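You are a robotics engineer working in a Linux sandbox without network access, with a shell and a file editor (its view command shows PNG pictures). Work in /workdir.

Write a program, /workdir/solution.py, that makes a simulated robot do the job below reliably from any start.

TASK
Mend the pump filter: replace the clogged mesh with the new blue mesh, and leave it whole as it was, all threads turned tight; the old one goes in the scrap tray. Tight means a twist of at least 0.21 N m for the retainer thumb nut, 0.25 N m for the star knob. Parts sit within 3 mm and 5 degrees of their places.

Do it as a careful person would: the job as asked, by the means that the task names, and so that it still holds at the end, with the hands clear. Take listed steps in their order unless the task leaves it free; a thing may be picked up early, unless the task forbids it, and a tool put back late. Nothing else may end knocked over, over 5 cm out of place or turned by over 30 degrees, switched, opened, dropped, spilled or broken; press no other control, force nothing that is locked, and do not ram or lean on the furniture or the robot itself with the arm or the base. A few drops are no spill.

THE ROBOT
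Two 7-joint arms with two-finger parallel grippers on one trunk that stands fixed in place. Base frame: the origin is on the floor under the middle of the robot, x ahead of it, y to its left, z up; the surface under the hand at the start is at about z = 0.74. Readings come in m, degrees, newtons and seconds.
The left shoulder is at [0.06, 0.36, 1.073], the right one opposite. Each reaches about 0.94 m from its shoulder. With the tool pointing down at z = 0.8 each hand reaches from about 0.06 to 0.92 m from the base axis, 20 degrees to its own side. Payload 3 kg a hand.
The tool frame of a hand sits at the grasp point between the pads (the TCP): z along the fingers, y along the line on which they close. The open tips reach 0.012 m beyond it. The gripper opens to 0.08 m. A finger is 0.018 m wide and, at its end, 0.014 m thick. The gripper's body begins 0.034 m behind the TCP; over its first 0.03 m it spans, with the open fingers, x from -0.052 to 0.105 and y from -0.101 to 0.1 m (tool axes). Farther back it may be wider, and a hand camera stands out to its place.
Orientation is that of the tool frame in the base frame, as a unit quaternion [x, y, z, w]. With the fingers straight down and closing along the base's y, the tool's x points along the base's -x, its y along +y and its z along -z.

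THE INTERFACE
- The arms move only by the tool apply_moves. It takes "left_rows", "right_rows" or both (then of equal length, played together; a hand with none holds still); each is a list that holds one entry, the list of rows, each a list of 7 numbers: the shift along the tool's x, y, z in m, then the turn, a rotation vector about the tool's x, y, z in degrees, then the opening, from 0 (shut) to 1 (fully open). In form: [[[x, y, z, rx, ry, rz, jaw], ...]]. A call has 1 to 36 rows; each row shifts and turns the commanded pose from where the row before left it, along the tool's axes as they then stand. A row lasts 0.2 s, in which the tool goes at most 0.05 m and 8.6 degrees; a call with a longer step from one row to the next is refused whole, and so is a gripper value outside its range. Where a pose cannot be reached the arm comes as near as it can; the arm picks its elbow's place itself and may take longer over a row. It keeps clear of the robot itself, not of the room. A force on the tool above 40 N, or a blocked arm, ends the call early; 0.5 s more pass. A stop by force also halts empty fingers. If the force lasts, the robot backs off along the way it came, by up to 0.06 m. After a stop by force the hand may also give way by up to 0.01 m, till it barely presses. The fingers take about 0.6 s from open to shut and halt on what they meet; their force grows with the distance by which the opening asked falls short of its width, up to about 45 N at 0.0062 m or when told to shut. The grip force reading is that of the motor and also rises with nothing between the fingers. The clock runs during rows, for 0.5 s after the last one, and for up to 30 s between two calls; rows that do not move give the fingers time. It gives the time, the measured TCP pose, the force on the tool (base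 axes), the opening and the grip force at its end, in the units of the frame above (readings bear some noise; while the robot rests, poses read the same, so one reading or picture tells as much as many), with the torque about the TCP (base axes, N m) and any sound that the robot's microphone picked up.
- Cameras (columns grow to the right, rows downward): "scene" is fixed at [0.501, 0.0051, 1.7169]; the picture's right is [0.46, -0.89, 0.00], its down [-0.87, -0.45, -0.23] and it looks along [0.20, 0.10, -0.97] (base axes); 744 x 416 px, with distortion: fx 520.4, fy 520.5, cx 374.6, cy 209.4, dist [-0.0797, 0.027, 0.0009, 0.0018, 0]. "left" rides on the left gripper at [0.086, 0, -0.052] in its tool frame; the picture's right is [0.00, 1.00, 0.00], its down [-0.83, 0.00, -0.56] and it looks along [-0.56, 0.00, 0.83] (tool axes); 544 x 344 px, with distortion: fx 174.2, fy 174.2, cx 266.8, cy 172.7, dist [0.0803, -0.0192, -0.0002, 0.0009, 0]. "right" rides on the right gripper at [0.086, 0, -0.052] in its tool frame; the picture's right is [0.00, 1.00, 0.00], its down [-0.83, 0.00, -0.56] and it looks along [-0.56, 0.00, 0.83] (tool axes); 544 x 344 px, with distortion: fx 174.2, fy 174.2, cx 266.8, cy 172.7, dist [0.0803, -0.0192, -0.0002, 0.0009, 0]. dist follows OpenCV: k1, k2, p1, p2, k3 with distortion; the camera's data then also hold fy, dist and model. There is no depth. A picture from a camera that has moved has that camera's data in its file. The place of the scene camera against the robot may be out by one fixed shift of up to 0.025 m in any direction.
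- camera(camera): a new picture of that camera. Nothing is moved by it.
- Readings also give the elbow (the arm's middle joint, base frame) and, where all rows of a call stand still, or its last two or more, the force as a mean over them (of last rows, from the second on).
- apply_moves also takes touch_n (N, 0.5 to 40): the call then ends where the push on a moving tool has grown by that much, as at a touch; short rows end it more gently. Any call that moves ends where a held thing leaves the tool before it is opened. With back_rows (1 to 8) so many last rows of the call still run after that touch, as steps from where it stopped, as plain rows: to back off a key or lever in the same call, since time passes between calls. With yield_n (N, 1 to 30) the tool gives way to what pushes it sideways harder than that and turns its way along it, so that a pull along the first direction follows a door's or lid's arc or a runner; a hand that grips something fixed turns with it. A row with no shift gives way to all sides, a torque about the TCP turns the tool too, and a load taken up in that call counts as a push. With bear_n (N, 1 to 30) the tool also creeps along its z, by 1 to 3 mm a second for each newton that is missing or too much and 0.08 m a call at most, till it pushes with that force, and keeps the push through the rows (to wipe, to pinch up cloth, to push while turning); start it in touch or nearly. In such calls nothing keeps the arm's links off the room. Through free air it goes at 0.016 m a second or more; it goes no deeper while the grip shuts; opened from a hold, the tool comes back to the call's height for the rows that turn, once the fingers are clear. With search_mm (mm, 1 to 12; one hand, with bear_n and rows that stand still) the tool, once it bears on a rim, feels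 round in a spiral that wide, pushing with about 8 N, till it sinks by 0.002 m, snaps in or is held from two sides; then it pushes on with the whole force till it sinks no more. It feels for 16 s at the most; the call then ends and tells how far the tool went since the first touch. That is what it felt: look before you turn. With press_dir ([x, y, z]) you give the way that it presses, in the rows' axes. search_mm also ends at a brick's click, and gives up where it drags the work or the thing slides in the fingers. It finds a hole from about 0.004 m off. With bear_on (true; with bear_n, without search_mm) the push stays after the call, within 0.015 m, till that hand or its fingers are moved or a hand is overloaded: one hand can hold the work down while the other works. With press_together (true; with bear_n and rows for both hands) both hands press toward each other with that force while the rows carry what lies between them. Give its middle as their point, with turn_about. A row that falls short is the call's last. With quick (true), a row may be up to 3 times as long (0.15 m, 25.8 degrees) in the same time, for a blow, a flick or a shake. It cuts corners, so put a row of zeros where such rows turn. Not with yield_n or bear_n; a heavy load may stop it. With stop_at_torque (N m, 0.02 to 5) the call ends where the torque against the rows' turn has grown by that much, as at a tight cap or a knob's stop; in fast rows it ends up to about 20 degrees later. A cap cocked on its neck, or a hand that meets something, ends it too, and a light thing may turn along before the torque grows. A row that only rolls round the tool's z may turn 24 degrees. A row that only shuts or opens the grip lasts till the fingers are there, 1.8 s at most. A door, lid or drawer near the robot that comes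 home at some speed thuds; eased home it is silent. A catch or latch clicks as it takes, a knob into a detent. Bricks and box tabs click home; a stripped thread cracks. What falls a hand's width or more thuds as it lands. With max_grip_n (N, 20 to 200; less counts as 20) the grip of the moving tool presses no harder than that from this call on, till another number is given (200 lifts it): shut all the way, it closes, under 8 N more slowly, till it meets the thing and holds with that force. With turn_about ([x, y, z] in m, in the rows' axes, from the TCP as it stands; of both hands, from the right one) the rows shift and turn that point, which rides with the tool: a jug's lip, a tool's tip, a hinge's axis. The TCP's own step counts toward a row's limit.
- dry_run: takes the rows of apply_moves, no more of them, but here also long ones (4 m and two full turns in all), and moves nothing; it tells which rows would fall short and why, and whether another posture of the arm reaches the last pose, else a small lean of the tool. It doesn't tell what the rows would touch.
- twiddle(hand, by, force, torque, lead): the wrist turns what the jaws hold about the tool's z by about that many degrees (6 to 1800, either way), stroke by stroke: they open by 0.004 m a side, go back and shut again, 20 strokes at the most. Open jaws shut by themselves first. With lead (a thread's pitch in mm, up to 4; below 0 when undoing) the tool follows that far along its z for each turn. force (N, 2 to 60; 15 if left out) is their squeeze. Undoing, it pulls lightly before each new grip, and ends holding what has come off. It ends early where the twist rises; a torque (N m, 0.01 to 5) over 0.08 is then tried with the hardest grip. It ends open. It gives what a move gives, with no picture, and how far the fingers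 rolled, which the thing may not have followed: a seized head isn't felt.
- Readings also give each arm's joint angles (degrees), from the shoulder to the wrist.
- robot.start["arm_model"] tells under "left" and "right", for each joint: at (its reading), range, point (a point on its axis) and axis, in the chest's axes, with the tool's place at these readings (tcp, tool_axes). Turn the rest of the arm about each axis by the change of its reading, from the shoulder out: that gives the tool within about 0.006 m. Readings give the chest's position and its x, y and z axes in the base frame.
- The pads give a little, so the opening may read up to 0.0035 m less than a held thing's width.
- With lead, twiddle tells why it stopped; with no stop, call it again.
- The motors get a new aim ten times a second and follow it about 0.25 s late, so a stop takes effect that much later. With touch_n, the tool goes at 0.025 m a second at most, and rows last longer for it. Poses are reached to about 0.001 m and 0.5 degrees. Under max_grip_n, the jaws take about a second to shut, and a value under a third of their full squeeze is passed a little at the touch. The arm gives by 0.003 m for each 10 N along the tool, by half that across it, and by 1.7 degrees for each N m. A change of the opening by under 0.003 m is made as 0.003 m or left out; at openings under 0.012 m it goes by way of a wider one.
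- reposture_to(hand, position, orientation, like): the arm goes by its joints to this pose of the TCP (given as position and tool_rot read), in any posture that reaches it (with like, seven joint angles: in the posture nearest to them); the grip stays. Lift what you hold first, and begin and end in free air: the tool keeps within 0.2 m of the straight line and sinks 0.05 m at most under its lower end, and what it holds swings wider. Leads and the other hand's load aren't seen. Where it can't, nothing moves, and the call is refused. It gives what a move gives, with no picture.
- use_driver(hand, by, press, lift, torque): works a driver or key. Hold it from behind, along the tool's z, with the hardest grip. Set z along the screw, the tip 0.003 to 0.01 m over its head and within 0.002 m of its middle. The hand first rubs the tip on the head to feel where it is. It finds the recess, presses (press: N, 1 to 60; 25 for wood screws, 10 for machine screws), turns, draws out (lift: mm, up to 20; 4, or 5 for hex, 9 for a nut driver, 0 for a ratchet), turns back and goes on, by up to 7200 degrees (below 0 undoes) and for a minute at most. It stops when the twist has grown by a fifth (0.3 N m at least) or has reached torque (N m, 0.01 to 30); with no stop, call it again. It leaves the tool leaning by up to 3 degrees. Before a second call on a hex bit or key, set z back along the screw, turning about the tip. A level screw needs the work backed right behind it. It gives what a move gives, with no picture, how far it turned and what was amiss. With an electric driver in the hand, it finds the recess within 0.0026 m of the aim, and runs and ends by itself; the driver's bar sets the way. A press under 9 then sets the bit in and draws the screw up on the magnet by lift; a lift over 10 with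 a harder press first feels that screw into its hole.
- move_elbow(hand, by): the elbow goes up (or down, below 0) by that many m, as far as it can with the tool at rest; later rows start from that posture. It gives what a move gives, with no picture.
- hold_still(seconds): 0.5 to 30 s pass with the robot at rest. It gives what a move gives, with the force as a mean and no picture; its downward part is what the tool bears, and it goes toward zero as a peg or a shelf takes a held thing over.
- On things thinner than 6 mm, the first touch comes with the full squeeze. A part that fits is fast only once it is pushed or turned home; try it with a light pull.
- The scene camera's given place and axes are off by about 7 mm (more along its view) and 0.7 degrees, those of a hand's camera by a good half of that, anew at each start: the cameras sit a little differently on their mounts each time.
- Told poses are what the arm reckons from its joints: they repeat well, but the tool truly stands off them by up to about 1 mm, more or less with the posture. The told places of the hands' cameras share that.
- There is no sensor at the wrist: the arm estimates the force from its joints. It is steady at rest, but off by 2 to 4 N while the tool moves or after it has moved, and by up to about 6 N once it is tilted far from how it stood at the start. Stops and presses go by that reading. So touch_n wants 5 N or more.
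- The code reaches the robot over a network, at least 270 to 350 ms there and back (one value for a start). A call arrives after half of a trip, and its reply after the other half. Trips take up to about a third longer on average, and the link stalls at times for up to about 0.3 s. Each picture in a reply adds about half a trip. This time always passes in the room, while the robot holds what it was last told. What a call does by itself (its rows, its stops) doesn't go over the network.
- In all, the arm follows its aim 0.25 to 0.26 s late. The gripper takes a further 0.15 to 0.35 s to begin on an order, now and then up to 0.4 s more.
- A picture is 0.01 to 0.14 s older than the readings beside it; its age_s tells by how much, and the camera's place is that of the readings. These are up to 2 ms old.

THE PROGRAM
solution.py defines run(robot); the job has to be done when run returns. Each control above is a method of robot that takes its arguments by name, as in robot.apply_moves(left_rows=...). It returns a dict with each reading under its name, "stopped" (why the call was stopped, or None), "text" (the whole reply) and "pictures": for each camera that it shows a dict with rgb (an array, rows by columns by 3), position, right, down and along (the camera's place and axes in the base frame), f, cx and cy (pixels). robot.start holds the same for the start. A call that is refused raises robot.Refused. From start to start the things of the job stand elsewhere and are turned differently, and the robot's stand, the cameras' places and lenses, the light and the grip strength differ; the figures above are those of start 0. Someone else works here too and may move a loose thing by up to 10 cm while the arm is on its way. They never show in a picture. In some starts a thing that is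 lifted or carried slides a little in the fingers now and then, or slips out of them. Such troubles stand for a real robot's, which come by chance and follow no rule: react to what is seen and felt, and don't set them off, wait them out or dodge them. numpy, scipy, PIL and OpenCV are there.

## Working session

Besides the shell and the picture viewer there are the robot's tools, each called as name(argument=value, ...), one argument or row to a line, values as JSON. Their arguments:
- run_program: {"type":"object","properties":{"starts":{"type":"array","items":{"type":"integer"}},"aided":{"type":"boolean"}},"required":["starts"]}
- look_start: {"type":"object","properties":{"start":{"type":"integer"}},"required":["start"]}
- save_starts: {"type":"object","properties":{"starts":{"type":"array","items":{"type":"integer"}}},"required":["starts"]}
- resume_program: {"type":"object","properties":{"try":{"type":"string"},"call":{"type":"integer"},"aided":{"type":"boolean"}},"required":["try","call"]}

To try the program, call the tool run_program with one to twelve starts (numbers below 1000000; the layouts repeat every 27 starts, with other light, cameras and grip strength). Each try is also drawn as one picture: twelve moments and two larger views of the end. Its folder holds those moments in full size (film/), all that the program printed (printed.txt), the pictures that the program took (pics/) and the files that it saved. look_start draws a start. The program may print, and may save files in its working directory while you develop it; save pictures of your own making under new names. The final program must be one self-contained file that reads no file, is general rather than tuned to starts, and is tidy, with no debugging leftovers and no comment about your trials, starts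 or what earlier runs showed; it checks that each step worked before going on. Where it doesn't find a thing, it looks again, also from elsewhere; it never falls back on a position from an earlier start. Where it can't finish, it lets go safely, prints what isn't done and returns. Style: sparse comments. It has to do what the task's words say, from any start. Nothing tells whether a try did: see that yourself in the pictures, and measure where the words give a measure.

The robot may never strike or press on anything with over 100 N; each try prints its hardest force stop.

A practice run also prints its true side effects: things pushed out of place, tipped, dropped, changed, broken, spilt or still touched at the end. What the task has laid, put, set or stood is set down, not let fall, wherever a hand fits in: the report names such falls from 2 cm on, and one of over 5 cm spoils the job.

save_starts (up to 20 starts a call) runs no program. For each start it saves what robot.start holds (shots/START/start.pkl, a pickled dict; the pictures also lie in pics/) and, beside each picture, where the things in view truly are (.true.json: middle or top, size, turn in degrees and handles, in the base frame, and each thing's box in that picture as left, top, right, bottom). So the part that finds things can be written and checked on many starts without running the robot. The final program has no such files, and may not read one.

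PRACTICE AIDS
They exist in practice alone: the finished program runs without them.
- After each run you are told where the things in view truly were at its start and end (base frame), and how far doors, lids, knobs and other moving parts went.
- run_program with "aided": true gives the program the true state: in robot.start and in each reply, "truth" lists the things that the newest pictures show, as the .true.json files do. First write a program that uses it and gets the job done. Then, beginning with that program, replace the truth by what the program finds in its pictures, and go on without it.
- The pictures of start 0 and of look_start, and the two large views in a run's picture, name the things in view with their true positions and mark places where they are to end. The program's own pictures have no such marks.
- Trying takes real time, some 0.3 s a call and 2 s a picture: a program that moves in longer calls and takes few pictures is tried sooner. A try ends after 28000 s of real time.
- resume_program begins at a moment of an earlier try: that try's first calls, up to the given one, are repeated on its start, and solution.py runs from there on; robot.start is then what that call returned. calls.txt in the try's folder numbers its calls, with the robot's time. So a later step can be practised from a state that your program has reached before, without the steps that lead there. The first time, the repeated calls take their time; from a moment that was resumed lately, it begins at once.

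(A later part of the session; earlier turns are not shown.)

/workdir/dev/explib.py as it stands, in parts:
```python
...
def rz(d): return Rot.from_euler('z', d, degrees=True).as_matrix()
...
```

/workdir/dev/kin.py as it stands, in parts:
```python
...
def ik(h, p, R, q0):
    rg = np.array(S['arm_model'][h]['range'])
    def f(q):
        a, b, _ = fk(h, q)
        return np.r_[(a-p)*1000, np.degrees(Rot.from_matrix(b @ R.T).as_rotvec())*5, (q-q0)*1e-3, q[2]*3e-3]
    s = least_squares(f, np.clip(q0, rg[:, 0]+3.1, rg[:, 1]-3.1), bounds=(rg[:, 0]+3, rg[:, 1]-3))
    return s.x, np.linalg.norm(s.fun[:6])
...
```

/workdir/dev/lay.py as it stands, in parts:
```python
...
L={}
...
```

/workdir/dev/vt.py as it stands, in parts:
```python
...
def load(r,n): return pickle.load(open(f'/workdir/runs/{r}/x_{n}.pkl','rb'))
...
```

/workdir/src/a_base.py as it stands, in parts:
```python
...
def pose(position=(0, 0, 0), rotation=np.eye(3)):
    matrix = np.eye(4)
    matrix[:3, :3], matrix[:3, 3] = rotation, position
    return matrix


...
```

```bash
cd /workdir; cat src/c_parts.py; cat dev/vt.py; cat dev/t5.py; cat dev/explib.py
```

```text
# ---------------------------------------------------------------- the loose parts

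LOBE_DEPTH, LOBE_HEIGHT, HUB_RADIUS, MOUTH_RADIUS, RING_WIDTH = 0.005, 0.012, 0.009, 0.022, 0.006


def rings(part):
    """Circular edges as (radius, z, end that it lies on, whether the side shows it too)."""
    r, top = part.radius, part.length / 2
    found = [(r, top, 1, True), (part.bore, top, 1, False),
             (r, top - LOBE_HEIGHT if part is KNOB else -top, -1, True),
             (MOUTH_RADIUS if part is BOWL else part.bore, -top, -1, False)]
    if part is KNOB:
        found.append((HUB_RADIUS, -top, -1, False))
    if part is NEW_MESH:
        found += [(r, end * (top - RING_WIDTH), 0, True) for end in (-1, 1)]
    return found


def eye_in(frames, view):
    return np.einsum("mi,mij->mj", view.frame[:3, 3] - frames[:, :3, 3], frames[:, :3, :3])


def on_side(eye, radius, heights, angles):
    """Points on a cylinder, at angles from the line that faces the eye."""
    angles = np.arctan2(eye[:, 1], eye[:, 0])[:, None] + angles + np.zeros_like(heights)
    return np.stack([radius * np.cos(angles), radius * np.sin(angles), heights + 0 * angles], -1)


def part_contours(part, frames, view):
    """Pixels, normals and weights of a part's edges for a stack of poses."""
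    eye = eye_in(frames, view)
    points, tangents, weights = [], [], []
    for radius, z, end, sided in rings(part):
        ring = circle(radius, z, 36 if radius > 0.01 else 18)
        if part is KNOB and sided:
            ring[:, :2] *= 1 - LOBE_DEPTH / radius * np.sin(np.arange(36) * np.pi / 6)[:, None] ** 2
        tangent = (np.roll(ring, -1, 0) - np.roll(ring, 1, 0)) / radius
        sight = eye[:, None] - ring
        sight /= np.linalg.norm(sight, axis=-1, keepdims=True)
        by_side = ((sight * np.cross(tangent, UP)).sum(-1) > 0) & ((sight[..., :2] * ring[:, :2]).sum(-1) > 0)
        points.append(ring + 0 * sight)
        tangents.append(tangent + 0 * sight)
        weights.append((end * sight[..., 2] > 0.12) | (sided & by_side))
    if part is not KNOB:
        away = np.hypot(eye[:, 0], eye[:, 1])[:, None]
        heights = span(part.length / 2 - 0.003, 0.003)
        for side in (-1, 1):
            points.append(on_side(eye, part.radius, heights, side * np.arccos(np.minimum(part.radius / away, 1))))
            tangents.append(UP + 0 * points[-1])
            weights.append(away + 0 * heights > 1.5 * part.radius)
    points, tangents, weights = (np.concatenate(column, 1) for column in (points, tangents, weights))
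    pixels, normals = view.trace(apply(frames, points), tangents @ np.swapaxes(frames[:, :3, :3], 1, 2))
    return pixels, normals, (weights * view.read(view.clear, pixels)).astype(float)


def colour_score(part, frames, views):
    """How well the colours on and around a part agree with each pose, from -1 to 1."""
    top, scores = part.length / 2, []
    wide = part.radius - (LOBE_DEPTH if part is KNOB else 0)
    for view in views:
        eye = eye_in(frames, view)
        end = np.sign(eye[:, 2:])
        away = np.hypot(eye[:, 0], eye[:, 1])[:, None]
        end_on = (abs(eye[:, 2:]) - top) / np.linalg.norm(eye, axis=1, keepdims=True) > 0.3
        side_on = away > 0.4 * abs(eye[:, 2:])
        mouth = (end < 0) & (part is BOWL)
        around = np.arange(8) * np.pi / 4
        face = on_side(eye, (wide + part.bore) / 2, end * top, around)
        patches = [(face, part.colour, 1.0 * end_on * ~mouth), (face, "black", 1.0 * end_on * mouth)]
        if part is not KNOB:
            patches.append((on_side(eye, 0.3 * part.bore, end * top, around[::2]), "black", 0.6 * end_on))
        angles, heights = grid((-0.7, 0, 0.7), (-1, 1)).T
        if part is NEW_MESH:
            patches.append((on_side(eye, wide, heights * (top - RING_WIDTH / 2), angles), "blue", 1.3 * side_on))
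        body = {NEW_MESH: "grey", BOWL: "metal"}.get(part, part.colour)
        patches.append((on_side(eye, wide, heights * top * 0.45, angles), body, min(top * 40, 1.2) * side_on))
        halo = on_side(eye, part.radius + 0.005, np.cos(around) * -end * top, around)
        patches.append((halo, part.colour, -0.8 + 0 * away))
        total, weight = 0.0, 0.0
        for points, colour, weights in patches:
            pixels = view.project(apply(frames, points))
            weights = weights * view.read(view.clear, pixels)
            total += (weights * view.read(view.colour[colour], pixels)).sum(1)
            weight += abs(weights).sum(1)
        scores.append((total, weight))
    total, weight = np.sum(scores, 0)
    return total / np.maximum(weight, 12)


def edge_score(part, frames, views):
    total, weight = 0.0, 0.0
    for view in views:
        pixels, normals, weights = part_contours(part, frames, view)
        wanted = (normals[..., 0] - 1j * normals[..., 1]) ** 2
        total += (weights * (view.read(view.direction, pixels) * wanted).real).sum(1)
        weight += weights.sum(1)
    return total / np.maximum(weight, 40)


def nudged(frame, steps):
    """The pose shifted and turned about its own origin, along the base's axes, for each of steps."""
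    steps = np.atleast_2d(steps)
    frames = np.tile(frame, (len(steps), 1, 1))
    frames[:, :3, :3] = Rotation.from_rotvec(steps[:, 3:], degrees=True).as_matrix() @ frame[:3, :3]
    frames[:, :3, 3] += steps[:, :3]
    return frames


def fit_part(part, frame, views, search, spread, axes=np.eye(3)):
    """Best pose near frame and its score. search and spread hold shifts and turns along axes."""
    basis = np.kron(np.eye(2), axes.T)
    sizes = [0.0015] * 3 + [0.0015 * 57 / max(part.radius, part.length / 2)] * 3
    steps = grid(*[span(half, size) for half, size in zip(search, sizes)])
    options = nudged(frame, steps @ basis)
    if part is KNOB:
        options = np.vstack([options @ flat(0, 0, 0, spin) for spin in range(0, 60, 10)])
    colours = colour_score(part, options, views)
    kept = np.argsort(-colours)[:max(400, len(options) // 8)]
    frame = options[kept][np.argmax(edge_score(part, options[kept], views) + 0.5 * colours[kept])]

    def placed(values):
        return nudged(frame, values[:6] @ basis) @ flat(0, 0, 0, values[6])

    def contours(values, view):
        return [column[0] for column in part_contours(part, placed(values), view)]

    values, share = fit_edges(views, contours, np.zeros(7), np.r_[spread, 10 * (part is KNOB)], (2.5, 2, 1.5, 1.5))
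    frame = placed(values)
    return frame[0], (share + colour_score(part, frame, views)[0]) / 2
import pickle, numpy as np, sys, time
def LOG(*a):
    if VERB: print(*a)
VERB=True
for f in ('a_base','b_vision','c_parts'):
    try: exec(open(f'/workdir/src/{f}.py').read())
    except FileNotFoundError: pass
np.set_printoptions(precision=2, suppress=True, linewidth=200)
def load(r,n): return pickle.load(open(f'/workdir/runs/{r}/x_{n}.pkl','rb'))
def tru(c,name):
    t=c['truth']; t=t['things'] if isinstance(t,dict) else t
    t=[x for x in t if x['name']==name]; return t[0] if t else None
def mkview(c,mount=np.zeros(6),h='right'): 
    v=View(c,pose(c[h+'_p'],c[h+'_R']),c[h+'_w'],mount); v.rgb=c['rgb']; return v
def shot(i,h='right'):
    S=pickle.load(open(f'/workdir/shots/{i}/start.pkl','rb')); c=S['pictures'][h]
    v=View(c,pose(S[h+'_position'],Rotation.from_quat(S[h+'_tool_rot']).as_matrix()),.08,np.zeros(6)); v.rgb=c['rgb']; return v
def draw(v,items,sc=3,crop=None):
    im=v.rgb[:,:,::-1].copy(); im[v.clear==0]=im[v.clear==0]*0.6+(0,0,60)
    im=cv2.resize(im,None,fx=sc,fy=sc,interpolation=cv2.INTER_CUBIC)
    for px,col in items:
        for p in px.reshape(-1,2): cv2.circle(im,tuple(np.round((p+.5)*sc-.5).astype(int).tolist()),1,col,-1)
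    if crop is not None:
        x,y,w,h=[int(a*sc) for a in crop]; im=np.pad(im,((h,h),(w,w),(0,0)))[max(y,-h)+h:,max(x,-w)+w:][:h,:w]; im=np.pad(im,((0,h-im.shape[0]),(0,w-im.shape[1]),(0,0)))
    return im
def sheet(ims,cols,f='/workdir/tmp/m1.png'):
    ims=list(ims)
    while len(ims)%cols: ims.append(ims[0]*0)
    cv2.imwrite(f,np.vstack([np.hstack(ims[j:j+cols]) for j in range(0,len(ims),cols)]))
from vt import *
MO=pickle.load(open('../tmp/mounts.pkl','rb'))
NAMES={KNOB:'star knob',BOWL:'filter bowl',NUT:'retainer thumb nut',RETAINER:'mesh retainer',NEW_MESH:'blue mesh',OLD_MESH:'clogged mesh'}
def tp(c,part):
    t=c['truth']; t=t['things'] if isinstance(t,dict) else t
    t=[x for x in t if 'centre' in x and (x['name']==NAMES[part] or part is RETAINER and 'retainer' in x['name'] and 'nut' not in x['name'])]
    return t[0] if t else None
if __name__=='__main__':
  ims=[]
  for r in sys.argv[1:]:
    for part,ns in ((KNOB,'cal1 knob_parked2 knob_off'),(BOWL,'bowl_on bowl_parked2 bowl_off'),(NUT,'nut_on nut_again nut_off nut_over'),(RETAINER,'ret_on ret_again ret_off ret_over'),(OLD_MESH,'old_on old_lean5'),(NEW_MESH,'blue1 blue_held blue_over blue_in')):
        for n in ns.split():
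            c=load(r,n); t=tp(c,part)
            if t is None or t['tilt']>5: continue
            v=mkview(c,MO[r]); t0=time.time(); held=n.endswith(('off','over','held','lean5'))
            f=flat(*t['centre'][:2],np.mean(t['foot_top_z'])); f0=f.copy()
            if held: f,sc=fit_part(part,f,[v],(.006,0,.012,0,10,0),(.003,.0003,.003,.3,3,0),v.hand[:3,:3])
            else: f,sc=fit_part(part,shifted(f,.003,-.003),[v],(.008,.008,0,0,0,0),(.003,.003,0,0,0,0))
            print('%-12s'%n,(f[:3,3]-f0[:3,3])*1000,'tilt %.1f'%angle_between(f[:3,2],UP),'score %.2f col %.2f edge %.2f'%(sc,colour_score(part,f[None],[v])[0],edge_score(part,f[None],[v])[0]),'%.1fs'%(time.time()-t0), (np.linalg.inv(v.hand)@f)[:3,3]*1000 if held else '')
            px,nm,w=[a[0] for a in part_contours(part,f[None],v)]; cc=px.mean(0); ims.append(draw(v,[(px[w>0],(0,255,255))],2.4,(cc[0]-48,cc[1]-55,96,110)))
  sheet(ims,7)
import numpy as np, cv2, pickle, json, time
T0 = time.time()
def LOG(*a):
    with open('log.txt', 'a') as f: print(*a, file=f)
from scipy.spatial.transform import Rotation as Rot
np.set_printoptions(precision=4, suppress=True, linewidth=160)
DOWN = np.diag([-1.0, 1.0, -1.0])
def rz(d): return Rot.from_euler('z', d, degrees=True).as_matrix()
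def ry(d): return Rot.from_euler('y', d, degrees=True).as_matrix()
def rx(d): return Rot.from_euler('x', d, degrees=True).as_matrix()
def pose(yaw=0, pitch=0):
    return rz(yaw) @ ry(-pitch) @ DOWN
class X:
    def __init__(s, robot):
        s.robot = robot; s.last = robot.start; s.n = 0; s.truth = {}
        s.jaw = {h: min(1.0, robot.start[h+'_gripper_width']/0.08) for h in ('left', 'right')}
        s.take(robot.start)
    def take(s, r):
        if 'left_position' in r: s.last = r
        t = r.get('truth')
        if t:
            for th in (t['things'] if isinstance(t, dict) else t): s.truth[th['name']] = th
        return r
    def p(s, h): return np.array(s.last[h+'_position'])
    def R(s, h): return Rot.from_quat(s.last[h+'_tool_rot']).as_matrix()
    def show(s, h, tag=''):
        r = s.last
        if 1: LOG('[%.0f]' % (time.time()-T0), tag, h, 't', r['clock'], 'p', s.p(h), 'rot', Rot.from_matrix(s.R(h) @ DOWN).as_euler('ZYX', degrees=True).round(1), 'F', r[h+'_wrist_force'], 'T', r[h+'_wrist_torque'], 'w', r[h+'_gripper_width'], 'g', r[h+'_finger_force'], 'q', r[h+'_joint angles'], 'stop', r['stopped'])
    def extra(s, r):
        for l in r['text'].split('\n'):
            if not l.startswith(('left_', 'right_', 'chest', 'clock')) and 'allow a turn' not in l: LOG('   >>', l)
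    def rows(s, h, p, R, jaw, step=0.035, turn=7.0):
        p0, R0 = s.p(h), s.R(h)
        rv = Rot.from_matrix(R0.T @ R).as_rotvec()
        n = max(1, int(np.ceil(max(np.linalg.norm(p-p0)/step, np.degrees(np.linalg.norm(rv))/turn))))
        out = []
        for i in range(n):
            Ri = R0 @ Rot.from_rotvec(rv*i/n).as_matrix()
            out.append([*map(float, Ri.T @ (p-p0)/n), *map(float, np.degrees(rv)/n), jaw])
        return out
    def move(s, h, p=None, R=None, jaw=None, step=0.035, turn=7.0, tag='move', **kw):
        p = s.p(h) if p is None else np.array(p, float); R = s.R(h) if R is None else R
        if jaw is not None: s.jaw[h] = jaw
        rows = s.rows(h, p, R, s.jaw[h], step, turn)
        for i in range(0, len(rows), 36):
            r = s.take(s.robot.apply_moves(**{h+'_rows': [rows[i:i+36]]}, **kw))
            if r['stopped']: break
        s.show(h, tag); s.extra(r)
        return r
    def raw(s, h, rows, tag='raw', **kw):
        s.jaw[h] = rows[-1][6]
        r = s.take(s.robot.apply_moves(**{h+'_rows': [rows]}, **kw)); s.show(h, tag); s.extra(r); return r
    def grip(s, h, jaw, **kw):
        return s.raw(h, [[0, 0, 0, 0, 0, 0, jaw]], tag='grip', **kw)
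    def twiddle(s, h, **kw):
        r = s.take(s.robot.twiddle(hand=h, **kw)); s.show(h, 'twiddle'); s.extra(r); return r
    def snap(s, cam, name):
        r = s.take(s.robot.camera(camera=cam))
        pic = r['pictures'][cam]
        d = dict(pic); d['truth'] = r.get('truth')
        for h in ('left', 'right'):
            d[h+'_p'] = s.p(h); d[h+'_R'] = s.R(h); d[h+'_w'] = s.last[h+'_gripper_width']
        pickle.dump(d, open(f'x_{name}.pkl', 'wb'))
        cv2.imwrite(f'x_{name}.png', pic['rgb'][:, :, ::-1])
        return r
    def tell(s):
        for k, v in s.truth.items():
            if any(w in k for w in ('mesh', 'retainer', 'bowl', 'knob', 'block')): LOG('   truth', v['name'], v.get('centre'), v.get('yaw'), v.get('tilt'), v.get('foot_top_z'))
    def q7(s, h): return s.last[h+'_joint angles'][6]
    def roll(s, h, deg, dz=0.0, jaw=None, step=24.0, tail=0, **kw):
        n = int(np.ceil(abs(deg)/step))
        if jaw is None: jaw = s.jaw[h]
        return s.raw(h, [[0, 0, dz/n, 0, 0, deg/n, jaw]]*n + [[0, 0, 0, 0, 0, 0, jaw]]*tail, tag='roll', **kw)
    def yaw(s, h): return Rot.from_matrix(s.R(h) @ DOWN).as_euler('ZYX', degrees=True)[0]
```

```bash
cd /workdir; cat dev/e4.py; cat dev/kin.py; cat dev/lay.py; cat dev/lg.py; cat dev/mont.py
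```

```text
def rect_dist(d, yaw, x0, x1, y1):
    a = np.radians(yaw); u = -(d[0]*np.cos(a) + d[1]*np.sin(a)); v = -d[0]*np.sin(a) + d[1]*np.cos(a)
    return np.hypot(max(x0-u, u-x1, 0), max(abs(v)-y1, 0))
def clear(p, yaw, zt, obs):
    m = 1
    for o, r, top in obs:
        d = o - p
        m = min(m, rect_dist(d, yaw, -0.025, 0.025, 0.06) - r)
        if top > zt + 0.026: m = min(m, rect_dist(d, yaw, -0.035, 0.035, 0.105) - r, rect_dist(d, yaw, 0, 0.11, 0.02) - r)
    return m
def run(robot):
    x = X(robot); h = 'right'
    c = np.array(x.truth['star knob']['centre'])[:2]
    def at(p, z): return [p[0], p[1], z]
    def shot(n): x.snap(h, n); x.tell()
    def yawto(y):
        d = (y - x.yaw(h) + 180) % 360 - 180
        if x.q7(h) - d > 110: d += 360
        if x.q7(h) - d < -205: d -= 360
        if abs(d) > 10: x.roll(h, -d)
    def go(p, z, yaw, **k): yawto(yaw); return x.move(h, at(p, z), pose(yaw), **k)
    x.grip(h, 0.0); x.snap(h, 'shut'); x.grip(h, 1.0)
    go(c + [-0.03, -0.12], 1.0, 0); shot('cal0')
    for i, y in enumerate((200, 110, 20, -70)):
        go(c, 0.95, y); shot(f'cal{i+1}')
    B = x.truth['parts board']; m = np.array(x.truth['blue mesh']['centre'])[:2]
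    Rb = rz(B['yaw'])[:2, :2]; bc = np.array(B['centre'][:2])
    obs = [(c, 0.03, 0.9), (m, 0.02, 0.81)] + [(bc + Rb @ np.array(k), 0.015, 0.76) for k in ((0.075, 0.08), (-0.075, -0.08))]
    grid = [bc + Rb @ np.array([a, b]) for a in np.arange(-0.09, 0.091, 0.015) for b in np.arange(-0.10, 0.101, 0.02)]
    grid = [g for g in grid if np.hypot(g[0]-0.06, g[1]+0.36) < 0.76]
    spots = {}
    for name, zt, r, top in (('bowl', 0.838, 0.03, 0.85), ('knob', 0.763, 0.022, 0.77), ('nut', 0.761, 0.015, 0.765), ('ret', 0.763, 0.016, 0.76)):
        best = max(((min(clear(g, y, zt, obs), 0.04) + (0.1*np.linalg.norm(g-m) if name == 'bowl' else 0) - abs(y)*1e-5, tuple(g), y) for g in grid for y in range(-60, 121, 15)))
        spots[name] = (np.array(best[1]), best[2]); obs.append((np.array(best[1]), r, top)); LOG(name, best)
    def undo(z, opening, first, name):
        go(c, 0.95, -70); x.roll(h, 100 - x.q7(h)); y0 = x.yaw(h)
        x.move(h, at(c, z + 0.02), pose(y0), jaw=opening); x.move(h, at(c, z), pose(y0), step=0.01)
        for i in range(14):
            rows = [[0]*7] + [[0, 0, -0.00083/13, 0, 0, -300/13, 0]]*13 + [[0]*7]
            back = [[0]*6 + [opening]] + [[0, 0, 0, 0, 0, 300/13, opening]]*13
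            if i < first:
                x.raw(h, rows + back, max_grip_n=30)
            else:
                x.raw(h, rows, max_grip_n=30)
                r = x.move(h, x.p(h) + [0, 0, 0.006], step=0.003, touch_n=7)
                if not r['stopped']: break
                x.raw(h, back)
            z += 0.00083
            x.move(h, at(c, z), pose(y0))
        LOG(name, 'strokes', i+1); shot(name + '_free')
        x.move(h, at(c, 0.93), step=0.008, touch_n=12)
    def park(name, zhi, zt):
        p, y = spots[name]
        x.move(h, at(c, zhi)); go(c, zhi, 0); shot(name + '_off')
        go(p, zhi, y); x.move(h, at(p, zt + 0.015)); x.move(h, at(p, zt - 0.01), step=0.005, touch_n=6)
        spots[name] = (p, y, x.p(h)[2]); shot(name + '_down')
        x.grip(h, 0.85); x.move(h, at(p, zt + 0.04)); shot(name + '_parked1'); x.move(h, at(p, zt + 0.10)); shot(name + '_parked2')
        x.move(h, at(p, 0.95), jaw=1.0)
    undo(0.895, 0.7, 6, 'knob'); park('knob', 0.95, 0.763)
    go(c, 0.95, 0); shot('bowl_on'); x.move(h, at(c, 0.872)); x.grip(h, 0.0, max_grip_n=30)
    x.move(h, at(c, 0.89), step=0.005, touch_n=20); park('bowl', 1.0, 0.838)
    go(c, 0.95, 0); shot('nut_on')
    undo(0.869, 0.55, 2, 'nut'); park('nut', 0.95, 0.762)
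    go(c, 0.95, 0); shot('ret_on'); x.move(h, at(c, 0.875), jaw=0.6)
    x.move(h, at(c, 0.852), step=0.004, touch_n=6); LOG('palm touch', x.p(h))
    x.move(h, x.p(h) + [0, 0, 0.0015]); zr = x.p(h)[2]; shot('ret_at'); x.grip(h, 0.0, max_grip_n=25)
    x.move(h, at(c, 0.88), step=0.005, touch_n=15); shot('ret_up'); park('ret', 0.95, zr - 0.097)
    go(c, 0.95, 0); shot('old_on')
    hd = np.degrees(np.arctan2(c[1] + 0.36, c[0] - 0.06))
    def lean(hd): return pose(hd, 42) @ rz(180)
    def tcp(p, z, R): return np.array(at(p, z)) - R @ np.array([0, 0, 0.003])
    yawto(hd + 180); R = lean(hd)
    x.move(h, tcp(c, 0.93, R), R, jaw=0.6); shot('old_lean1')
    x.move(h, tcp(c, 0.87, R), R); shot('old_lean2')
    x.move(h, tcp(c, 0.836, R), R, step=0.005, touch_n=6); shot('old_lean3'); x.grip(h, 0.0, max_grip_n=25)
    x.move(h, tcp(c, 0.86, R), R, step=0.005, touch_n=25); shot('old_lean4')
    x.move(h, tcp(c, 0.96, R), R, step=0.015); shot('old_lean5')
    x.move('left', x.p('left') + [-0.15, 0.15, 0.05])
    t = np.array(x.truth['scrap']['top'][:2]); hd = np.degrees(np.arctan2(t[1] + 0.36, t[0] - 0.06)); R = lean(hd)
    x.move(h, tcp(t, 0.96, R), R); x.move(h, tcp(t, 0.81, R), R); shot('old_tray')
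    x.move(h, tcp(t, 0.785, R), R, step=0.005, touch_n=6); x.grip(h, 0.6); x.move(h, tcp(t, 0.95, R), R); shot('old_left')
    x.move(h, at(c, 0.96), pose(hd + 180), jaw=1.0); go(c, 0.95, 0); shot('bare0')
    x.move(h, at(c - [0.05, 0], 0.86)); shot('bare1'); x.move(h, at(c - [0.05, 0], 0.82), pose(0, 10)); shot('bare2')
    x.move(h, at(c - [0.05, 0], 0.95), pose(0))
    # blue mesh
    m = np.array(x.truth['blue mesh']['centre'])[:2]
    y = max(range(-60, 121, 15), key=lambda y: min(clear(m, y, 0.81, obs[:1] + obs[2:]), 0.04) - abs(y)*1e-5)
    go(m, 0.95, y); x.move(h, at(m, 0.90)); shot('blue1'); x.move(h, at(m, 0.85)); shot('blue2')
    m = np.array(x.truth['blue mesh']['centre'])[:2]
    x.move(h, at(m, 0.8125), jaw=0.6, step=0.01); shot('blue3'); x.grip(h, 0.0, max_grip_n=25)
    x.move(h, at(m, 0.975)); shot('blue_held'); go(c, 0.975, 0); shot('blue_over')
    x.move(h, at(c, 0.88), step=0.01, touch_n=6); x.move(h, at(c, zr), step=0.004, touch_n=6); shot('blue_low')
    x.grip(h, 0.6); x.move(h, at(c, 0.92)); shot('blue_in')
    def fetch(name, zhi, jaw):
        p, y, z = spots[name]
        go(p, 0.95, y); x.move(h, at(p, z + 0.06), jaw=jaw); shot(name + '_again'); x.move(h, at(p, z)); x.grip(h, 0.0, max_grip_n=25)
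        x.move(h, at(p, zhi)); go(c, zhi, 0); shot(name + '_over')
    fetch('ret', 0.93, 0.6)
    x.move(h, at(c, zr), step=0.004, touch_n=6); shot('ret_low'); x.grip(h, 0.6); x.move(h, at(c, 0.95)); shot('ret_in')
    fetch('nut', 0.93, 0.55); go(c, 0.93, 225)
    x.move(h, at(c, 0.86), step=0.004, touch_n=6); shot('nut_low')
    for i in range(3):
        x.raw(h, [[0]*7] + [[0, 0, 0, 0, 0, 20, 0]]*14 + [[0]*7], max_grip_n=25, bear_n=5, stop_at_torque=0.25); shot(f'nut_turn{i}')
        x.raw(h, [[0]*6 + [0.55]]); x.roll(h, -195 - x.q7(h)); x.move(h, at(c, x.p(h)[2]), pose(x.yaw(h)))
import numpy as np, pickle
from scipy.spatial.transform import Rotation as Rot
from scipy.optimize import least_squares
from explib import rz, ry, DOWN, pose
S = pickle.load(open('/workdir/shots/0/start.pkl', 'rb'))
def fk(h, q):
    m = S['arm_model'][h]; R = np.eye(3); t = np.zeros(3); pts = []
    for a, p, ax, qq in zip(m['at'], m['point'], m['axis'], q):
        p = np.array(p); pts.append(R @ p + t + [0, 0, 1.073])
        r = Rot.from_rotvec(np.radians(qq - a)*np.array(ax)).as_matrix()
        t = t + R @ (p - r @ p); R = R @ r
    return R @ np.array(m['tcp']) + t + [0, 0, 1.073], R @ np.array(m['tool_axes']).T, np.array(pts)
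def ik(h, p, R, q0):
    rg = np.array(S['arm_model'][h]['range'])
    def f(q):
        a, b, _ = fk(h, q)
        return np.r_[(a-p)*1000, np.degrees(Rot.from_matrix(b @ R.T).as_rotvec())*5, (q-q0)*1e-3, q[2]*3e-3]
    s = least_squares(f, np.clip(q0, rg[:, 0]+3.1, rg[:, 1]-3.1), bounds=(rg[:, 0]+3, rg[:, 1]-3))
    return s.x, np.linalg.norm(s.fun[:6])
if __name__ == '__main__':
    np.set_printoptions(precision=0, suppress=True, linewidth=150)
    for r in (0.52, 0.58, 0.66, 0.72, 0.8, 0.86, 0.9):
        for z in (0.797, 0.84, 0.96):
            q = np.array([10, 40, 0, 80, 0, 60, -170.])
            hd = 15; p = np.array([0.06+r*np.cos(np.radians(hd)), -0.36+r*np.sin(np.radians(hd)), z])
            for th in (20, 40, 55):
                q, e = ik('right', p, pose(hd, th) @ rz(180), q)
            print(r, z, q, round(e, 1), 'wrist z %.3f' % fk('right', q)[2][5][2])
import pickle, json, numpy as np
L={}
for i in range(27):
    T={}
    for c in ('scene','left','right'):
        for th in json.load(open(f'/workdir/shots/{i}/pics/000_{c}.true.json'))['things']: T[th['name']]=th
    L[i]=T
if __name__=='__main__':
  for i,T in L.items():
    s=pickle.load(open(f'/workdir/shots/{i}/start.pkl','rb'))
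    def d(n):
        if n not in T: return '   -   '
        c=np.array(T[n].get('centre',T[n].get('top')))
        return '(%.3f %6.3f y%4d R%.3f L%.3f)'%(c[0],c[1],T[n].get('yaw',0),np.hypot(c[0]-.06,c[1]+.36),np.hypot(c[0]-.06,c[1]-.36))
    lf=T.get('pump filter leaflet',{})
    print('%2d'%i,'blk',d('pump filter block'),'mesh',d('blue mesh')[:13],d('blue mesh')[20:26],'tray',d('scrap'),'brd',d('parts board')[:19],'leaf',lf.get('centre','')[:2],lf.get('yaw',''), s['chest position'][2])
import sys,re
# lg.py run from to [truth words]
ls=open(f'/workdir/runs/{sys.argv[1]}/log.txt').read().split('\n')
a,b=float(sys.argv[2]),float(sys.argv[3]); words=sys.argv[4:]; t=0; seen={}
for l in ls:
    m=re.search(r' t ([\d.]+) ',l)
    if m: t=float(m.group(1))
    if l.startswith('   truth'):
        k=l.split('[')[0]; new=seen.get(k)!=l; seen[k]=l
        if new and a<=t<=b and any(w in k for w in words): print(l)
        continue
    if a<=t<=b and 'stops so far' not in l and 'changed by as much' not in l:
        l=re.sub(r' q \[.*?\]','',l); l=re.sub(r' stop None','',l); l=re.sub(r' stop .*',' STOP',l); l=l.replace('right ','')
        print(l[:170])
import sys, cv2, numpy as np
# mont.py out cols scale [crop x0,y0,x1,y1 | -] files...
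out, cols, sc, crop = sys.argv[1], int(sys.argv[2]), float(sys.argv[3]), sys.argv[4]
ims = []
for f in sys.argv[5:]:
    im = cv2.imread(f)
    if crop != '-':
        a = list(map(int, crop.split(','))); im = im[a[1]:a[3], a[0]:a[2]]
    im = cv2.resize(im, None, fx=sc, fy=sc, interpolation=cv2.INTER_CUBIC if sc >= 1 else cv2.INTER_AREA)
    cv2.putText(im, f.split('/')[-1][:-4], (3, 14), cv2.FONT_HERSHEY_SIMPLEX, 0.5, (255, 0, 255), 1)
    ims.append(im)
h = max(i.shape[0] for i in ims); w = max(i.shape[1] for i in ims)
ims = [np.pad(i, ((0, h-i.shape[0]), (0, w-i.shape[1]), (0, 0))) for i in ims]
while len(ims) % cols: ims.append(np.zeros_like(ims[0]))
cv2.imwrite(out, np.vstack([np.hstack(ims[j:j+cols]) for j in range(0, len(ims), cols)]))
```

View /workdir/start0/pics/000_right.png

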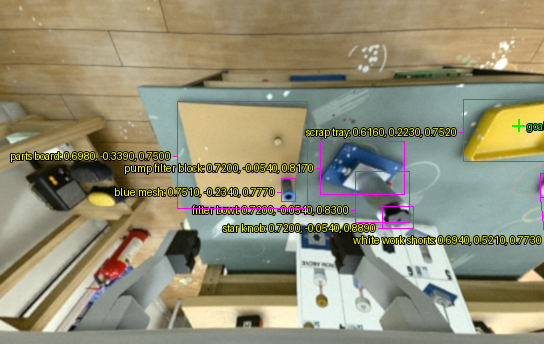

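View /workdir/start0/pics/000_scene.png

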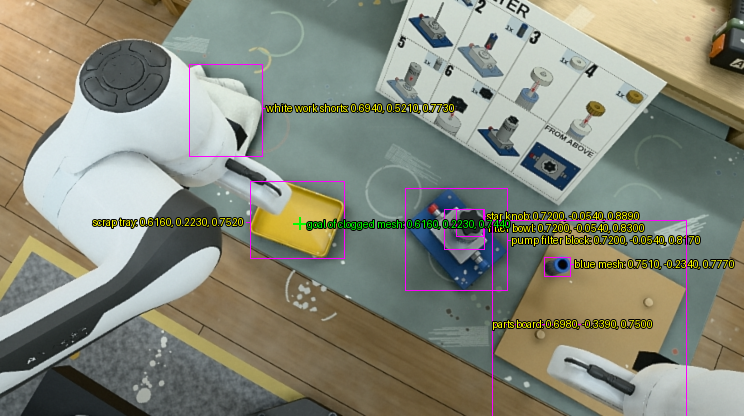

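```bash
cd /workdir/dev; python3 lay.py; python3 - <<'E'
import pickle,json
S=pickle.load(open('/workdir/shots/0/start.pkl','rb'))
print(json.dumps(S['arm_model']['right']))
from lay import L
import collections
c=collections.Counter(k for T in L.values() for k in T)
print(c)
print(L[0]['pump filter leaflet'])
for i in (0,3,8,10): print([ (k,v.get('centre'),v.get('size')) for k,v in L[i].items() if k not in ('pump filter block','blue mesh','parts board','scrap','scrap tray','star knob','filter bowl')])
E
```

```text
 0 blk (0.720 -0.054 y-112 R0.727 L0.779) mesh (0.751 -0.234 R0.702 tray (0.616  0.223 y -82 R0.806 L0.573) brd (0.698 -0.339 y -92 leaf   1.073
 1 blk (0.786 -0.056 y -62 R0.787 L0.837) mesh (0.720 -0.316 R0.661 tray (0.753  0.171 y -86 R0.873 L0.718) brd    -    leaf   1.0731
 2 blk (0.816 -0.168 y-110 R0.780 L0.922) mesh (0.841 -0.331 R0.782 tray (0.831  0.159 y-109 R0.929 L0.797) brd    -    leaf   1.0728
 3 blk (0.705 -0.208 y-112 R0.663 L0.859) mesh (0.711 -0.357 R0.651 tray (0.819  0.092 y -66 R0.883 L0.805) brd (0.789 -0.470 y -90 leaf   1.0728
 4 blk (0.737 -0.120 y -63 R0.718 L0.830) mesh (0.803 -0.338 R0.743 tray (0.760  0.114 y-107 R0.845 L0.742) brd (0.780 -0.446 y -87 leaf   1.073
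 5 blk (0.720 -0.191 y -45 R0.681 L0.860) mesh (0.588 -0.480 R0.541 tray (0.776  0.089 y-127 R0.845 L0.766) brd    -    leaf   1.0732
 6 blk (0.724 -0.192 y-137 R0.685 L0.863) mesh (0.633 -0.447 R0.580 tray (0.770  0.151 y -81 R0.875 L0.740) brd    -    leaf   1.0733
 7 blk (0.773 -0.020 y -56 R0.790 L0.808) mesh (0.678 -0.266 R0.625 tray (0.695  0.247 y -70 R0.878 L0.645) brd (0.710 -0.357 y -86 leaf   1.0731
 8 blk (0.769  0.009 y -41 R0.799 L0.791) mesh (0.796 -0.231 R0.747 tray (0.840  0.232 y -57 R0.979 L0.790) brd (0.818 -0.305 y -77 leaf   1.0731
 9 blk (0.768 -0.093 y-109 R0.757 L0.841) mesh (0.690 -0.299 R0.633 tray (0.775  0.147 y-127 R0.877 L0.746) brd (0.690 -0.413 y -89 leaf   1.0728
10 blk (0.791 -0.027 y -49 R0.803 L0.827) mesh (0.695 -0.259 R0.643 tray (0.811  0.275 y-113 R0.983 L0.756) brd (0.827 -0.294 y -98 leaf   1.0731
11 blk (0.784 -0.129 y-126 R0.760 L0.874) mesh (0.725 -0.363 R0.665 tray (0.799  0.208 y-114 R0.932 L0.754) brd    -    leaf   1.0731
12 blk (0.791 -0.092 y -91 R0.779 L0.859) mesh (0.807 -0.336 R0.747 tray (0.845  0.129 y-120 R0.925 L0.818) brd    -    leaf   1.0731
13 blk (0.723 -0.001 y -36 R0.754 L0.755) mesh (0.666 -0.246 R0.617 tray (0.854  0.293 y -88 R1.028 L0.797) brd (0.766 -0.273 y -96 leaf   1.0731
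14 blk (0.729 -0.063 y -66 R0.732 L0.792) mesh (0.692 -0.372 R0.632 tray (0.786  0.178 y -84 R0.904 L0.748) brd (0.695 -0.427 y -93 leaf   1.0728
15 blk (0.734 -0.173 y-103 R0.699 L0.859) mesh (0.639 -0.336 R0.579 tray (0.660  0.201 y -72 R0.821 L0.621) brd (0.691 -0.430 y -88 leaf   1.073
16 blk (0.797 -0.074 y-119 R0.791 L0.855) mesh (0.821 -0.363 R0.761 tray (0.913  0.147 y-105 R0.992 L0.879) brd    -    leaf   1.073
17 blk (0.690 -0.078 y -54 R0.690 L0.767) mesh (0.664 -0.235 R0.617 tray (0.647  0.219 y-101 R0.825 L0.604) brd (0.708 -0.363 y -96 leaf   1.0729
18 blk (0.796 -0.135 y -65 R0.770 L0.887) mesh (0.854 -0.351 R0.794 tray (0.738  0.138 y -57 R0.841 L0.713) brd (0.781 -0.458 y -97 leaf   1.0728
19 blk (0.744 -0.058 y -65 R0.748 L0.802) mesh (0.578 -0.341 R0.518 tray (0.832  0.164 y -76 R0.933 L0.796) brd (0.718 -0.361 y -74 leaf   1.0732
20 blk (0.699  0.014 y-127 R0.740 L0.727) mesh (0.676 -0.247 R0.626 tray (0.733  0.242 y-105 R0.903 L0.683) brd    -    leaf   1.073
21 blk (0.693  0.037 y -40 R0.747 L0.711) mesh (0.559 -0.209 R0.521 tray (0.623  0.242 y -88 R0.824 L0.575) brd (0.733 -0.253 y -93 leaf   1.0728
22 blk (0.762 -0.124 y -85 R0.741 L0.853) mesh (0.674 -0.489 R0.627 tray (0.760  0.161 y -78 R0.873 L0.728) brd    -    leaf   1.0731
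23 blk (0.752 -0.089 y-105 R0.743 L0.825) mesh (0.703 -0.294 R0.646 tray (0.689  0.177 y -83 R0.827 L0.655) brd (0.722 -0.347 y -95 leaf   1.0727
24 blk (0.812 -0.150 y -71 R0.781 L0.909) mesh (0.660 -0.398 R0.601 tray (0.861  0.100 y -88 R0.924 L0.842) brd    -    leaf   1.0731
25 blk (0.700 -0.195 y -77 R0.661 L0.847) mesh (0.737 -0.395 R0.678 tray (0.691  0.121 y-103 R0.793 L0.675) brd (0.694 -0.472 y -91 leaf   1.073
26 blk (0.708 -0.144 y -43 R0.683 L0.821) mesh (0.697 -0.296 R0.640 tray (0.694  0.112 y -81 R0.790 L0.681) brd (0.713 -0.457 y -94 leaf   1.073
{"at": [5.27, -5.45, 3.03, 126.33, 0.33, 59.12, 8.1], "range": [[-164.0, 164.0], [-99.0, 99.0], [-164.0, 164.0], [6.0, 174.0], [-164.0, 164.0], [-33.0, 179.0], [-209.0, 119.0]], "point": [[0.06, -0.36, 0.0], [0.06, -0.36, 0.0], [0.0301, -0.3628, 0.3146], [0.1114, -0.3509, 0.3224], [0.4795, -0.2979, 0.1961], [0.4795, -0.2979, 0.1961], [0.5666, -0.2855, 0.0891]], "axis": [[0.0, 0.0, 1.0], [-0.0918, 0.9958, 0.0], [-0.0946, -0.0087, 0.9955], [-0.144, 0.9896, -0.005], [0.8496, 0.1211, -0.5133], [-0.1411, 0.99, -0.0001], [0.0, -0.0001, -1.0]], "slides": [false, false, false, false, false, false, false], "tcp": [0.5666, -0.2855, -0.0109], "tool_axes": [[-1.0, -0.0002, 0.0], [-0.0002, 1.0, -0.0001], [0.0, -0.0001, -1.0]]}
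Counter({'pump filter block': 27, 'blue mesh': 27, 'filter bowl': 27, 'star knob': 27, 'scrap': 27, 'scrap tray': 20, 'parts board': 17, 'white work shorts': 14, 'folded work shorts': 4})Traceback (most recent call last):
  File "<stdin>", line 8, in <module>
KeyError: 'pump filter leaflet'
```

```bash
cd /workdir; cat dev/t3.py; cat dev/t1.py; cat runs/006_start4/printed.txt | head -60; cat dev/e5.py
```

```text
from vt import *
MO={}
for r in ('006_start0','006_start17','006_start26','006_start4'):
    cs=[load(r,'cal%d'%i) for i in range(5)]; vs=[mkview(c) for c in cs]; t=tru(cs[1],'pump filter block')
    b=find_fixture(vs,'block'); t0=time.time()
    b,sh,m=fit_block(vs,b,.026,mount=np.zeros(6)); print('   first',m[:3]*1000,m[3:])
    b,sh,m=fit_block(vs,b,.026,mount=m,mark=(KNOB.bore,KNOB.foot+KNOB.length)); MO[r]=m
    print(r,'blk',(b[:2,3]-t['centre'][:2])*1000,(bearing(b[:3,0])-t['yaw']+90)%180-90,'share %.2f'%sh,'mount',m[:3]*1000,m[3:],'%.1fs'%(time.time()-t0))
    s=''
    for n in 'cal0 cal1 cal2 cal3 cal4 knob_off bowl_on nut_on ret_on old_on old_lean1 bare0 bare1 blue_over ret_over nut_over'.split():
        c=load(r,n); v=mkview(c,m); b2,sh,_=fit_block([v],shifted(b,.002,-.002),.026); t=tru(c,'pump filter block')
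        s+=' %s %s %.2f'%(n,(b2[:2,3]-b[:2,3])*1000,sh)
    print(s)
pickle.dump(MO,open('../tmp/mounts.pkl','wb'))
import vt
from vt import *
from lay import L
log=[]
vt.LOG=lambda *a: log.append(a[-1])
for i in range(27):
    vs=[shot(i),shot(i,'left')]; T=L[i]; t0=time.time(); s='%2d'%i
    for name,n in (('pump filter block','block'),('scrap tray','tray'),('parts board','board')):
        f=find_fixture(vs,n)
        if n=='block': blk=f
        if f is None: s+=' | %s NONE %s'%(n,log[-1])
        elif name in T: s+=' | %s %s %3.0f %s'%(n,np.round((f[:2,3]-T[name]['centre'][:2])*1000).astype(int),(bearing(f[:3,0])-T[name]['yaw']+90)%180-90,log[-1])
        else: s+=' | %s %s %s'%(n,f[:2,3],log[-1])
    f=find_leaflet(vs,blk); print(s,'| leaf',None if f is None else (f[:2,3].round(2).tolist(),round(bearing(f[:3,0]))),log[-1])
def run(robot):
    x = X(robot); h = 'right'
    c = np.array(x.truth['star knob']['centre'])[:2]
    mode = int(round(c[0]*1000)) % 4
    mode = {720: 0, 690: 1, 737: 2, 708: 3, 729: 4, 734: 5}[int(round(c[0]*1000))]
    def st(tag):
        r = x.take(robot.camera(camera='right')); k, b = x.truth['star knob'], x.truth['pump filter block']
        LOG('@', tag, 'yaw %.1f' % x.yaw(h), 'Tz', x.last[h+'_wrist_torque'][2], 'knob', k['yaw'], 'block', b['yaw'], b['centre'][:2], 'g', x.last[h+'_finger_force'], x.last['stopped'] and 'STOP')
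    ky = x.truth['star knob']['yaw']
    y0 = (ky + 30) % 60 + 30
    x.move(h, [*c, 0.95], pose(y0)); x.move(h, [*c, 0.893], pose(y0)); x.move(h, [*c, 0.893], pose(y0)); st('open')
    x.grip(h, 0.0, max_grip_n=200 if mode != 3 else 20); st('shut')
    if mode == 0:
        for i in range(14): x.roll(h, 1.5 if i < 8 else 5); st('tighten')
    if mode == 1:
        for i in range(10): x.roll(h, -2 if i < 6 else -8); st('undo')
        for i in range(16): x.roll(h, 8 if i < 3 else 3); st('redo')
    if mode == 2:
        for tq in (0.25, 0.35, 0.5):
            x.roll(h, -90); st('undone')
            x.twiddle(h, by=200, force=25, torque=tq, lead=1.0); st(f'twiddle {tq}')
            x.move(h, [*c, 0.893], pose(y0)); x.grip(h, 0.0); st('shut')
    if mode in (3, 4, 5):
        for tq in (0.25, 0.35, 0.45):
            x.roll(h, -90); st('undone'); x.roll(h, 30); st('pre')
            x.roll(h, 100, step={3: 4, 4: 3, 5: 12}[mode], stop_at_torque=tq); st(f'stop {tq}')
```

```bash
cd /workdir/dev; cat > k2.py <<'E'
from kin import *
np.set_printoptions(precision=0, suppress=True, linewidth=150)
for lean,roll in ((42,180),(45,180),(45,0),(25,180)):
  for z in (0.757,0.80,0.84,0.96):
    s='lean %d roll %d z %.3f:'%(lean,roll,z)
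    for r in (0.46,0.52,0.58,0.66,0.74,0.82,0.86,0.88,0.9):
        q = np.array([10, 40, 0, 80, 0, 60, -170. if roll else 0])
        hd = 15; p = np.array([0.06+r*np.cos(np.radians(hd)), -0.36+r*np.sin(np.radians(hd)), z])
        for th in (10,25,lean): q, e = ik('right', p, pose(hd, th) @ rz(roll), q)
        s+=' %.2f(q2 %d q6 %d%s)'%(r,q[1],q[5],' X%.0f'%e if e>.5 else '')
    print(s)
E
python3 k2.py; python3 lg.py 006_start0 60 110 knob bowl | cut -c1-175 | head -50
```

```text
lean 42 roll 180 z 0.757: 0.46(q2 30 q6 -29 X73) 0.52(q2 36 q6 -29 X53) 0.58(q2 41 q6 17) 0.66(q2 50 q6 -29) 0.74(q2 57 q6 -19) 0.82(q2 68 q6 -6) 0.86(q2 76 q6 2) 0.88(q2 84 q6 9) 0.90(q2 93 q6 17 X11)
lean 42 roll 180 z 0.800: 0.46(q2 22 q6 -29 X58) 0.52(q2 30 q6 20) 0.58(q2 35 q6 -29 X20) 0.66(q2 43 q6 -27) 0.74(q2 51 q6 -16) 0.82(q2 61 q6 -4) 0.86(q2 69 q6 3) 0.88(q2 75 q6 8) 0.90(q2 86 q6 19)
lean 42 roll 180 z 0.840: 0.46(q2 21 q6 19) 0.52(q2 23 q6 14) 0.58(q2 30 q6 -29 X8) 0.66(q2 37 q6 -23) 0.74(q2 45 q6 -14) 0.82(q2 56 q6 -2) 0.86(q2 63 q6 4) 0.88(q2 68 q6 9) 0.90(q2 76 q6 16)
lean 42 roll 180 z 0.960: 0.46(q2 -4 q6 -23) 0.52(q2 3 q6 -20) 0.58(q2 10 q6 -17) 0.66(q2 20 q6 -10) 0.74(q2 30 q6 -3) 0.82(q2 42 q6 6) 0.86(q2 90 q6 50 X51) 0.88(q2 54 q6 16) 0.90(q2 60 q6 21)
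lean 45 roll 180 z 0.757: 0.46(q2 29 q6 -29 X86) 0.52(q2 36 q6 -29 X66) 0.58(q2 45 q6 23) 0.66(q2 50 q6 -29 X14) 0.74(q2 58 q6 -23) 0.82(q2 68 q6 -10) 0.86(q2 77 q6 -1) 0.88(q2 84 q6 5) 0.90(q2 93 q6 14 X10)
lean 45 roll 180 z 0.800: 0.46(q2 22 q6 -29 X71) 0.52(q2 35 q6 25) 0.58(q2 35 q6 -29 X34) 0.66(q2 44 q6 -29 X5) 0.74(q2 54 q6 4) 0.82(q2 62 q6 -8) 0.86(q2 70 q6 0) 0.88(q2 75 q6 4) 0.90(q2 85 q6 13)
lean 45 roll 180 z 0.840: 0.46(q2 26 q6 25) 0.52(q2 25 q6 19) 0.58(q2 29 q6 -29 X22) 0.66(q2 38 q6 -28) 0.74(q2 49 q6 1) 0.82(q2 56 q6 -6) 0.86(q2 64 q6 0) 0.88(q2 69 q6 4) 0.90(q2 75 q6 11)
lean 45 roll 180 z 0.960: 0.46(q2 -2 q6 -29) 0.52(q2 4 q6 -26) 0.58(q2 11 q6 -22) 0.66(q2 23 q6 -3) 0.74(q2 31 q6 -7) 0.82(q2 42 q6 1) 0.86(q2 91 q6 46 X56) 0.88(q2 54 q6 11) 0.90(q2 60 q6 16)
lean 45 roll 0 z 0.757: 0.46(q2 29 q6 -29 X86) 0.52(q2 36 q6 -29 X66) 0.58(q2 42 q6 -29 X45) 0.66(q2 50 q6 -29 X14) 0.74(q2 60 q6 6) 0.82(q2 68 q6 -10) 0.86(q2 77 q6 -1) 0.88(q2 84 q6 5) 0.90(q2 93 q6 14 X10)
lean 45 roll 0 z 0.800: 0.46(q2 22 q6 -29 X71) 0.52(q2 47 q6 31) 0.58(q2 35 q6 -29 X34) 0.66(q2 44 q6 -29 X5) 0.74(q2 54 q6 4) 0.82(q2 62 q6 -8) 0.86(q2 70 q6 0) 0.88(q2 75 q6 4) 0.90(q2 85 q6 13)
lean 45 roll 0 z 0.840: 0.46(q2 41 q6 31) 0.52(q2 40 q6 27) 0.58(q2 29 q6 -29 X22) 0.66(q2 38 q6 -28) 0.74(q2 49 q6 1) 0.82(q2 56 q6 -6) 0.86(q2 64 q6 0) 0.88(q2 69 q6 4) 0.90(q2 75 q6 11)
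lean 45 roll 0 z 0.960: 0.46(q2 -2 q6 -29) 0.52(q2 4 q6 -26) 0.58(q2 11 q6 -22) 0.66(q2 21 q6 -15) 0.74(q2 31 q6 -7) 0.82(q2 42 q6 1) 0.86(q2 91 q6 46 X56) 0.88(q2 54 q6 11) 0.90(q2 60 q6 16)
lean 25 roll 180 z 0.757: 0.46(q2 32 q6 -29) 0.52(q2 34 q6 -21) 0.58(q2 40 q6 -3) 0.66(q2 44 q6 -4) 0.74(q2 53 q6 6) 0.82(q2 66 q6 19) 0.86(q2 79 q6 32) 0.88(q2 88 q6 38 X12) 0.90(q2 88 q6 37 X30)
lean 25 roll 180 z 0.800: 0.46(q2 22 q6 -23) 0.52(q2 29 q6 -2) 0.58(q2 31 q6 -10) 0.66(q2 38 q6 -1) 0.74(q2 48 q6 8) 0.82(q2 61 q6 21) 0.86(q2 72 q6 31) 0.88(q2 85 q6 42 X4) 0.90(q2 85 q6 41 X22)
lean 25 roll 180 z 0.840: 0.46(q2 17 q6 -3) 0.52(q2 21 q6 -4) 0.58(q2 24 q6 -5) 0.66(q2 33 q6 2) 0.74(q2 43 q6 11) 0.82(q2 56 q6 24) 0.86(q2 66 q6 33) 0.88(q2 77 q6 42) 0.90(q2 82 q6 44 X16)
lean 25 roll 180 z 0.960: 0.46(q2 -10 q6 5) 0.52(q2 0 q6 7) 0.58(q2 7 q6 10) 0.66(q2 18 q6 15) 0.74(q2 30 q6 23) 0.82(q2 44 q6 33) 0.86(q2 86 q6 69 X15) 0.88(q2 64 q6 49) 0.90(q2 72 q6 54 X13)
[102] raw t 62.3 p [ 0.7199 -0.0538  0.8988] rot [-79.8   0.    0. ] F [-1.8, 0.0, 0.0] T [-0.03, -0.22, 0.01] w 0.0562 g 0.1
[103] move t 63.4 p [ 0.7202 -0.0542  0.8988] rot [-79.4   0.    0. ] F [-1.7, -0.2, 0.1] T [0.0, -0.19, 0.0] w 0.0562 g 0.0
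[119] raw t 71.3 p [ 0.7196 -0.0536  0.8993] rot [-79.4  -0.2  -0. ] F [-0.7, -1.5, 1.2] T [0.1, -0.1, -0.16] w 0.0562 g 0.1
[121] move t 72.4 p [ 0.7204 -0.0548  0.8994] rot [-79.7  -0.2  -0. ] F [-0.7, -1.6, 1.2] T [0.03, 0.02, -0.1] w 0.0562 g 0.0
[136] raw t 80.3 p [ 0.7207 -0.0548  0.9003] rot [-79.9   0.1  -0.2] F [-0.7, 0.8, -0.2] T [0.04, -0.05, 0.07] w 0.0562 g 0.2
[137] move t 81.4 p [ 0.7204 -0.0541  0.9006] rot [-79.3   0.   -0.2] F [-1.1, 0.9, 0.3] T [0.06, -0.09, -0.12] w 0.0562 g 0.1
[150] raw t 86.1 p [ 0.7195 -0.0539  0.9013] rot [-139.1    0.1   -0.1] F [-2.3, -0.2, -0.8] T [0.1, -0.04, 0.0] w 0.041 g 26.8
[161] raw t 91.6 p [ 0.7203 -0.0539  0.9019] rot [-80.    0.1   0.1] F [-1.4, 0.0, -0.8] T [-0.01, -0.09, -0.16] w 0.0562 g 0.0
[163] move t 92.6 p [ 0.7195 -0.0546  0.9007] rot [-79.    0.1   0.1] F [-1.0, -0.2, 0.1] T [-0.02, -0.08, -0.12] w 0.0562 g 0.1
[177] raw t 97.3 p [ 0.7193 -0.0542  0.9015] rot [-138.9    0.     0.3] F [-1.7, 0.2, 1.4] T [-0.06, -0.19, 0.0] w 0.041 g 26.4
[181] move t 98.8 p [ 0.7191 -0.054   0.9074] rot [-138.9    0.1    0.1] F [-0.9, 0.4, 0.7] T [-0.08, -0.11, 0.01] w 0.041 g 26.5
knob strokes 8
   truth star knob [0.72, -0.053, 0.902] 124.0 0 [0.892, 0.912]
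[186] move t 101.3 p [ 0.7203 -0.0539  0.9305] rot [-138.9    0.1    0.1] F [-1.1, -0.2, -0.5] T [-0.1, -0.09, -0.11] w 0.041 g 26.8
[187] move t 102.3 p [ 0.72   -0.0543  0.9494] rot [-138.9    0.     0.3] F [-2.7, -0.6, -1.4] T [0.1, -0.45, -0.02] w 0.041 g 26.4
[193] roll t 105.3 p [ 0.7198 -0.0537  0.9498] rot [ 0.6  0.  -0.3] F [-2.9, -0.8, -0.8] T [0.23, -0.35, -0.1] w 0.041 g 26.7
[195] move t 106.3 p [ 0.7201 -0.0538  0.9503] rot [-0.5  0.1  0.1] F [-1.6, 0.2, 0.4] T [0.08, -0.13, 0.08] w 0.041 g 27.1
   truth star knob [0.719, -0.054, 0.945] -97.0 0 [0.935, 0.954]
[200] roll t 109.0 p [ 0.7202 -0.0548  0.9498] rot [104.4  -0.3  -0.4] F [-1.2, 1.7, -2.0] T [-0.1, 0.03, -0.01] w 0.041 g 26.2
```

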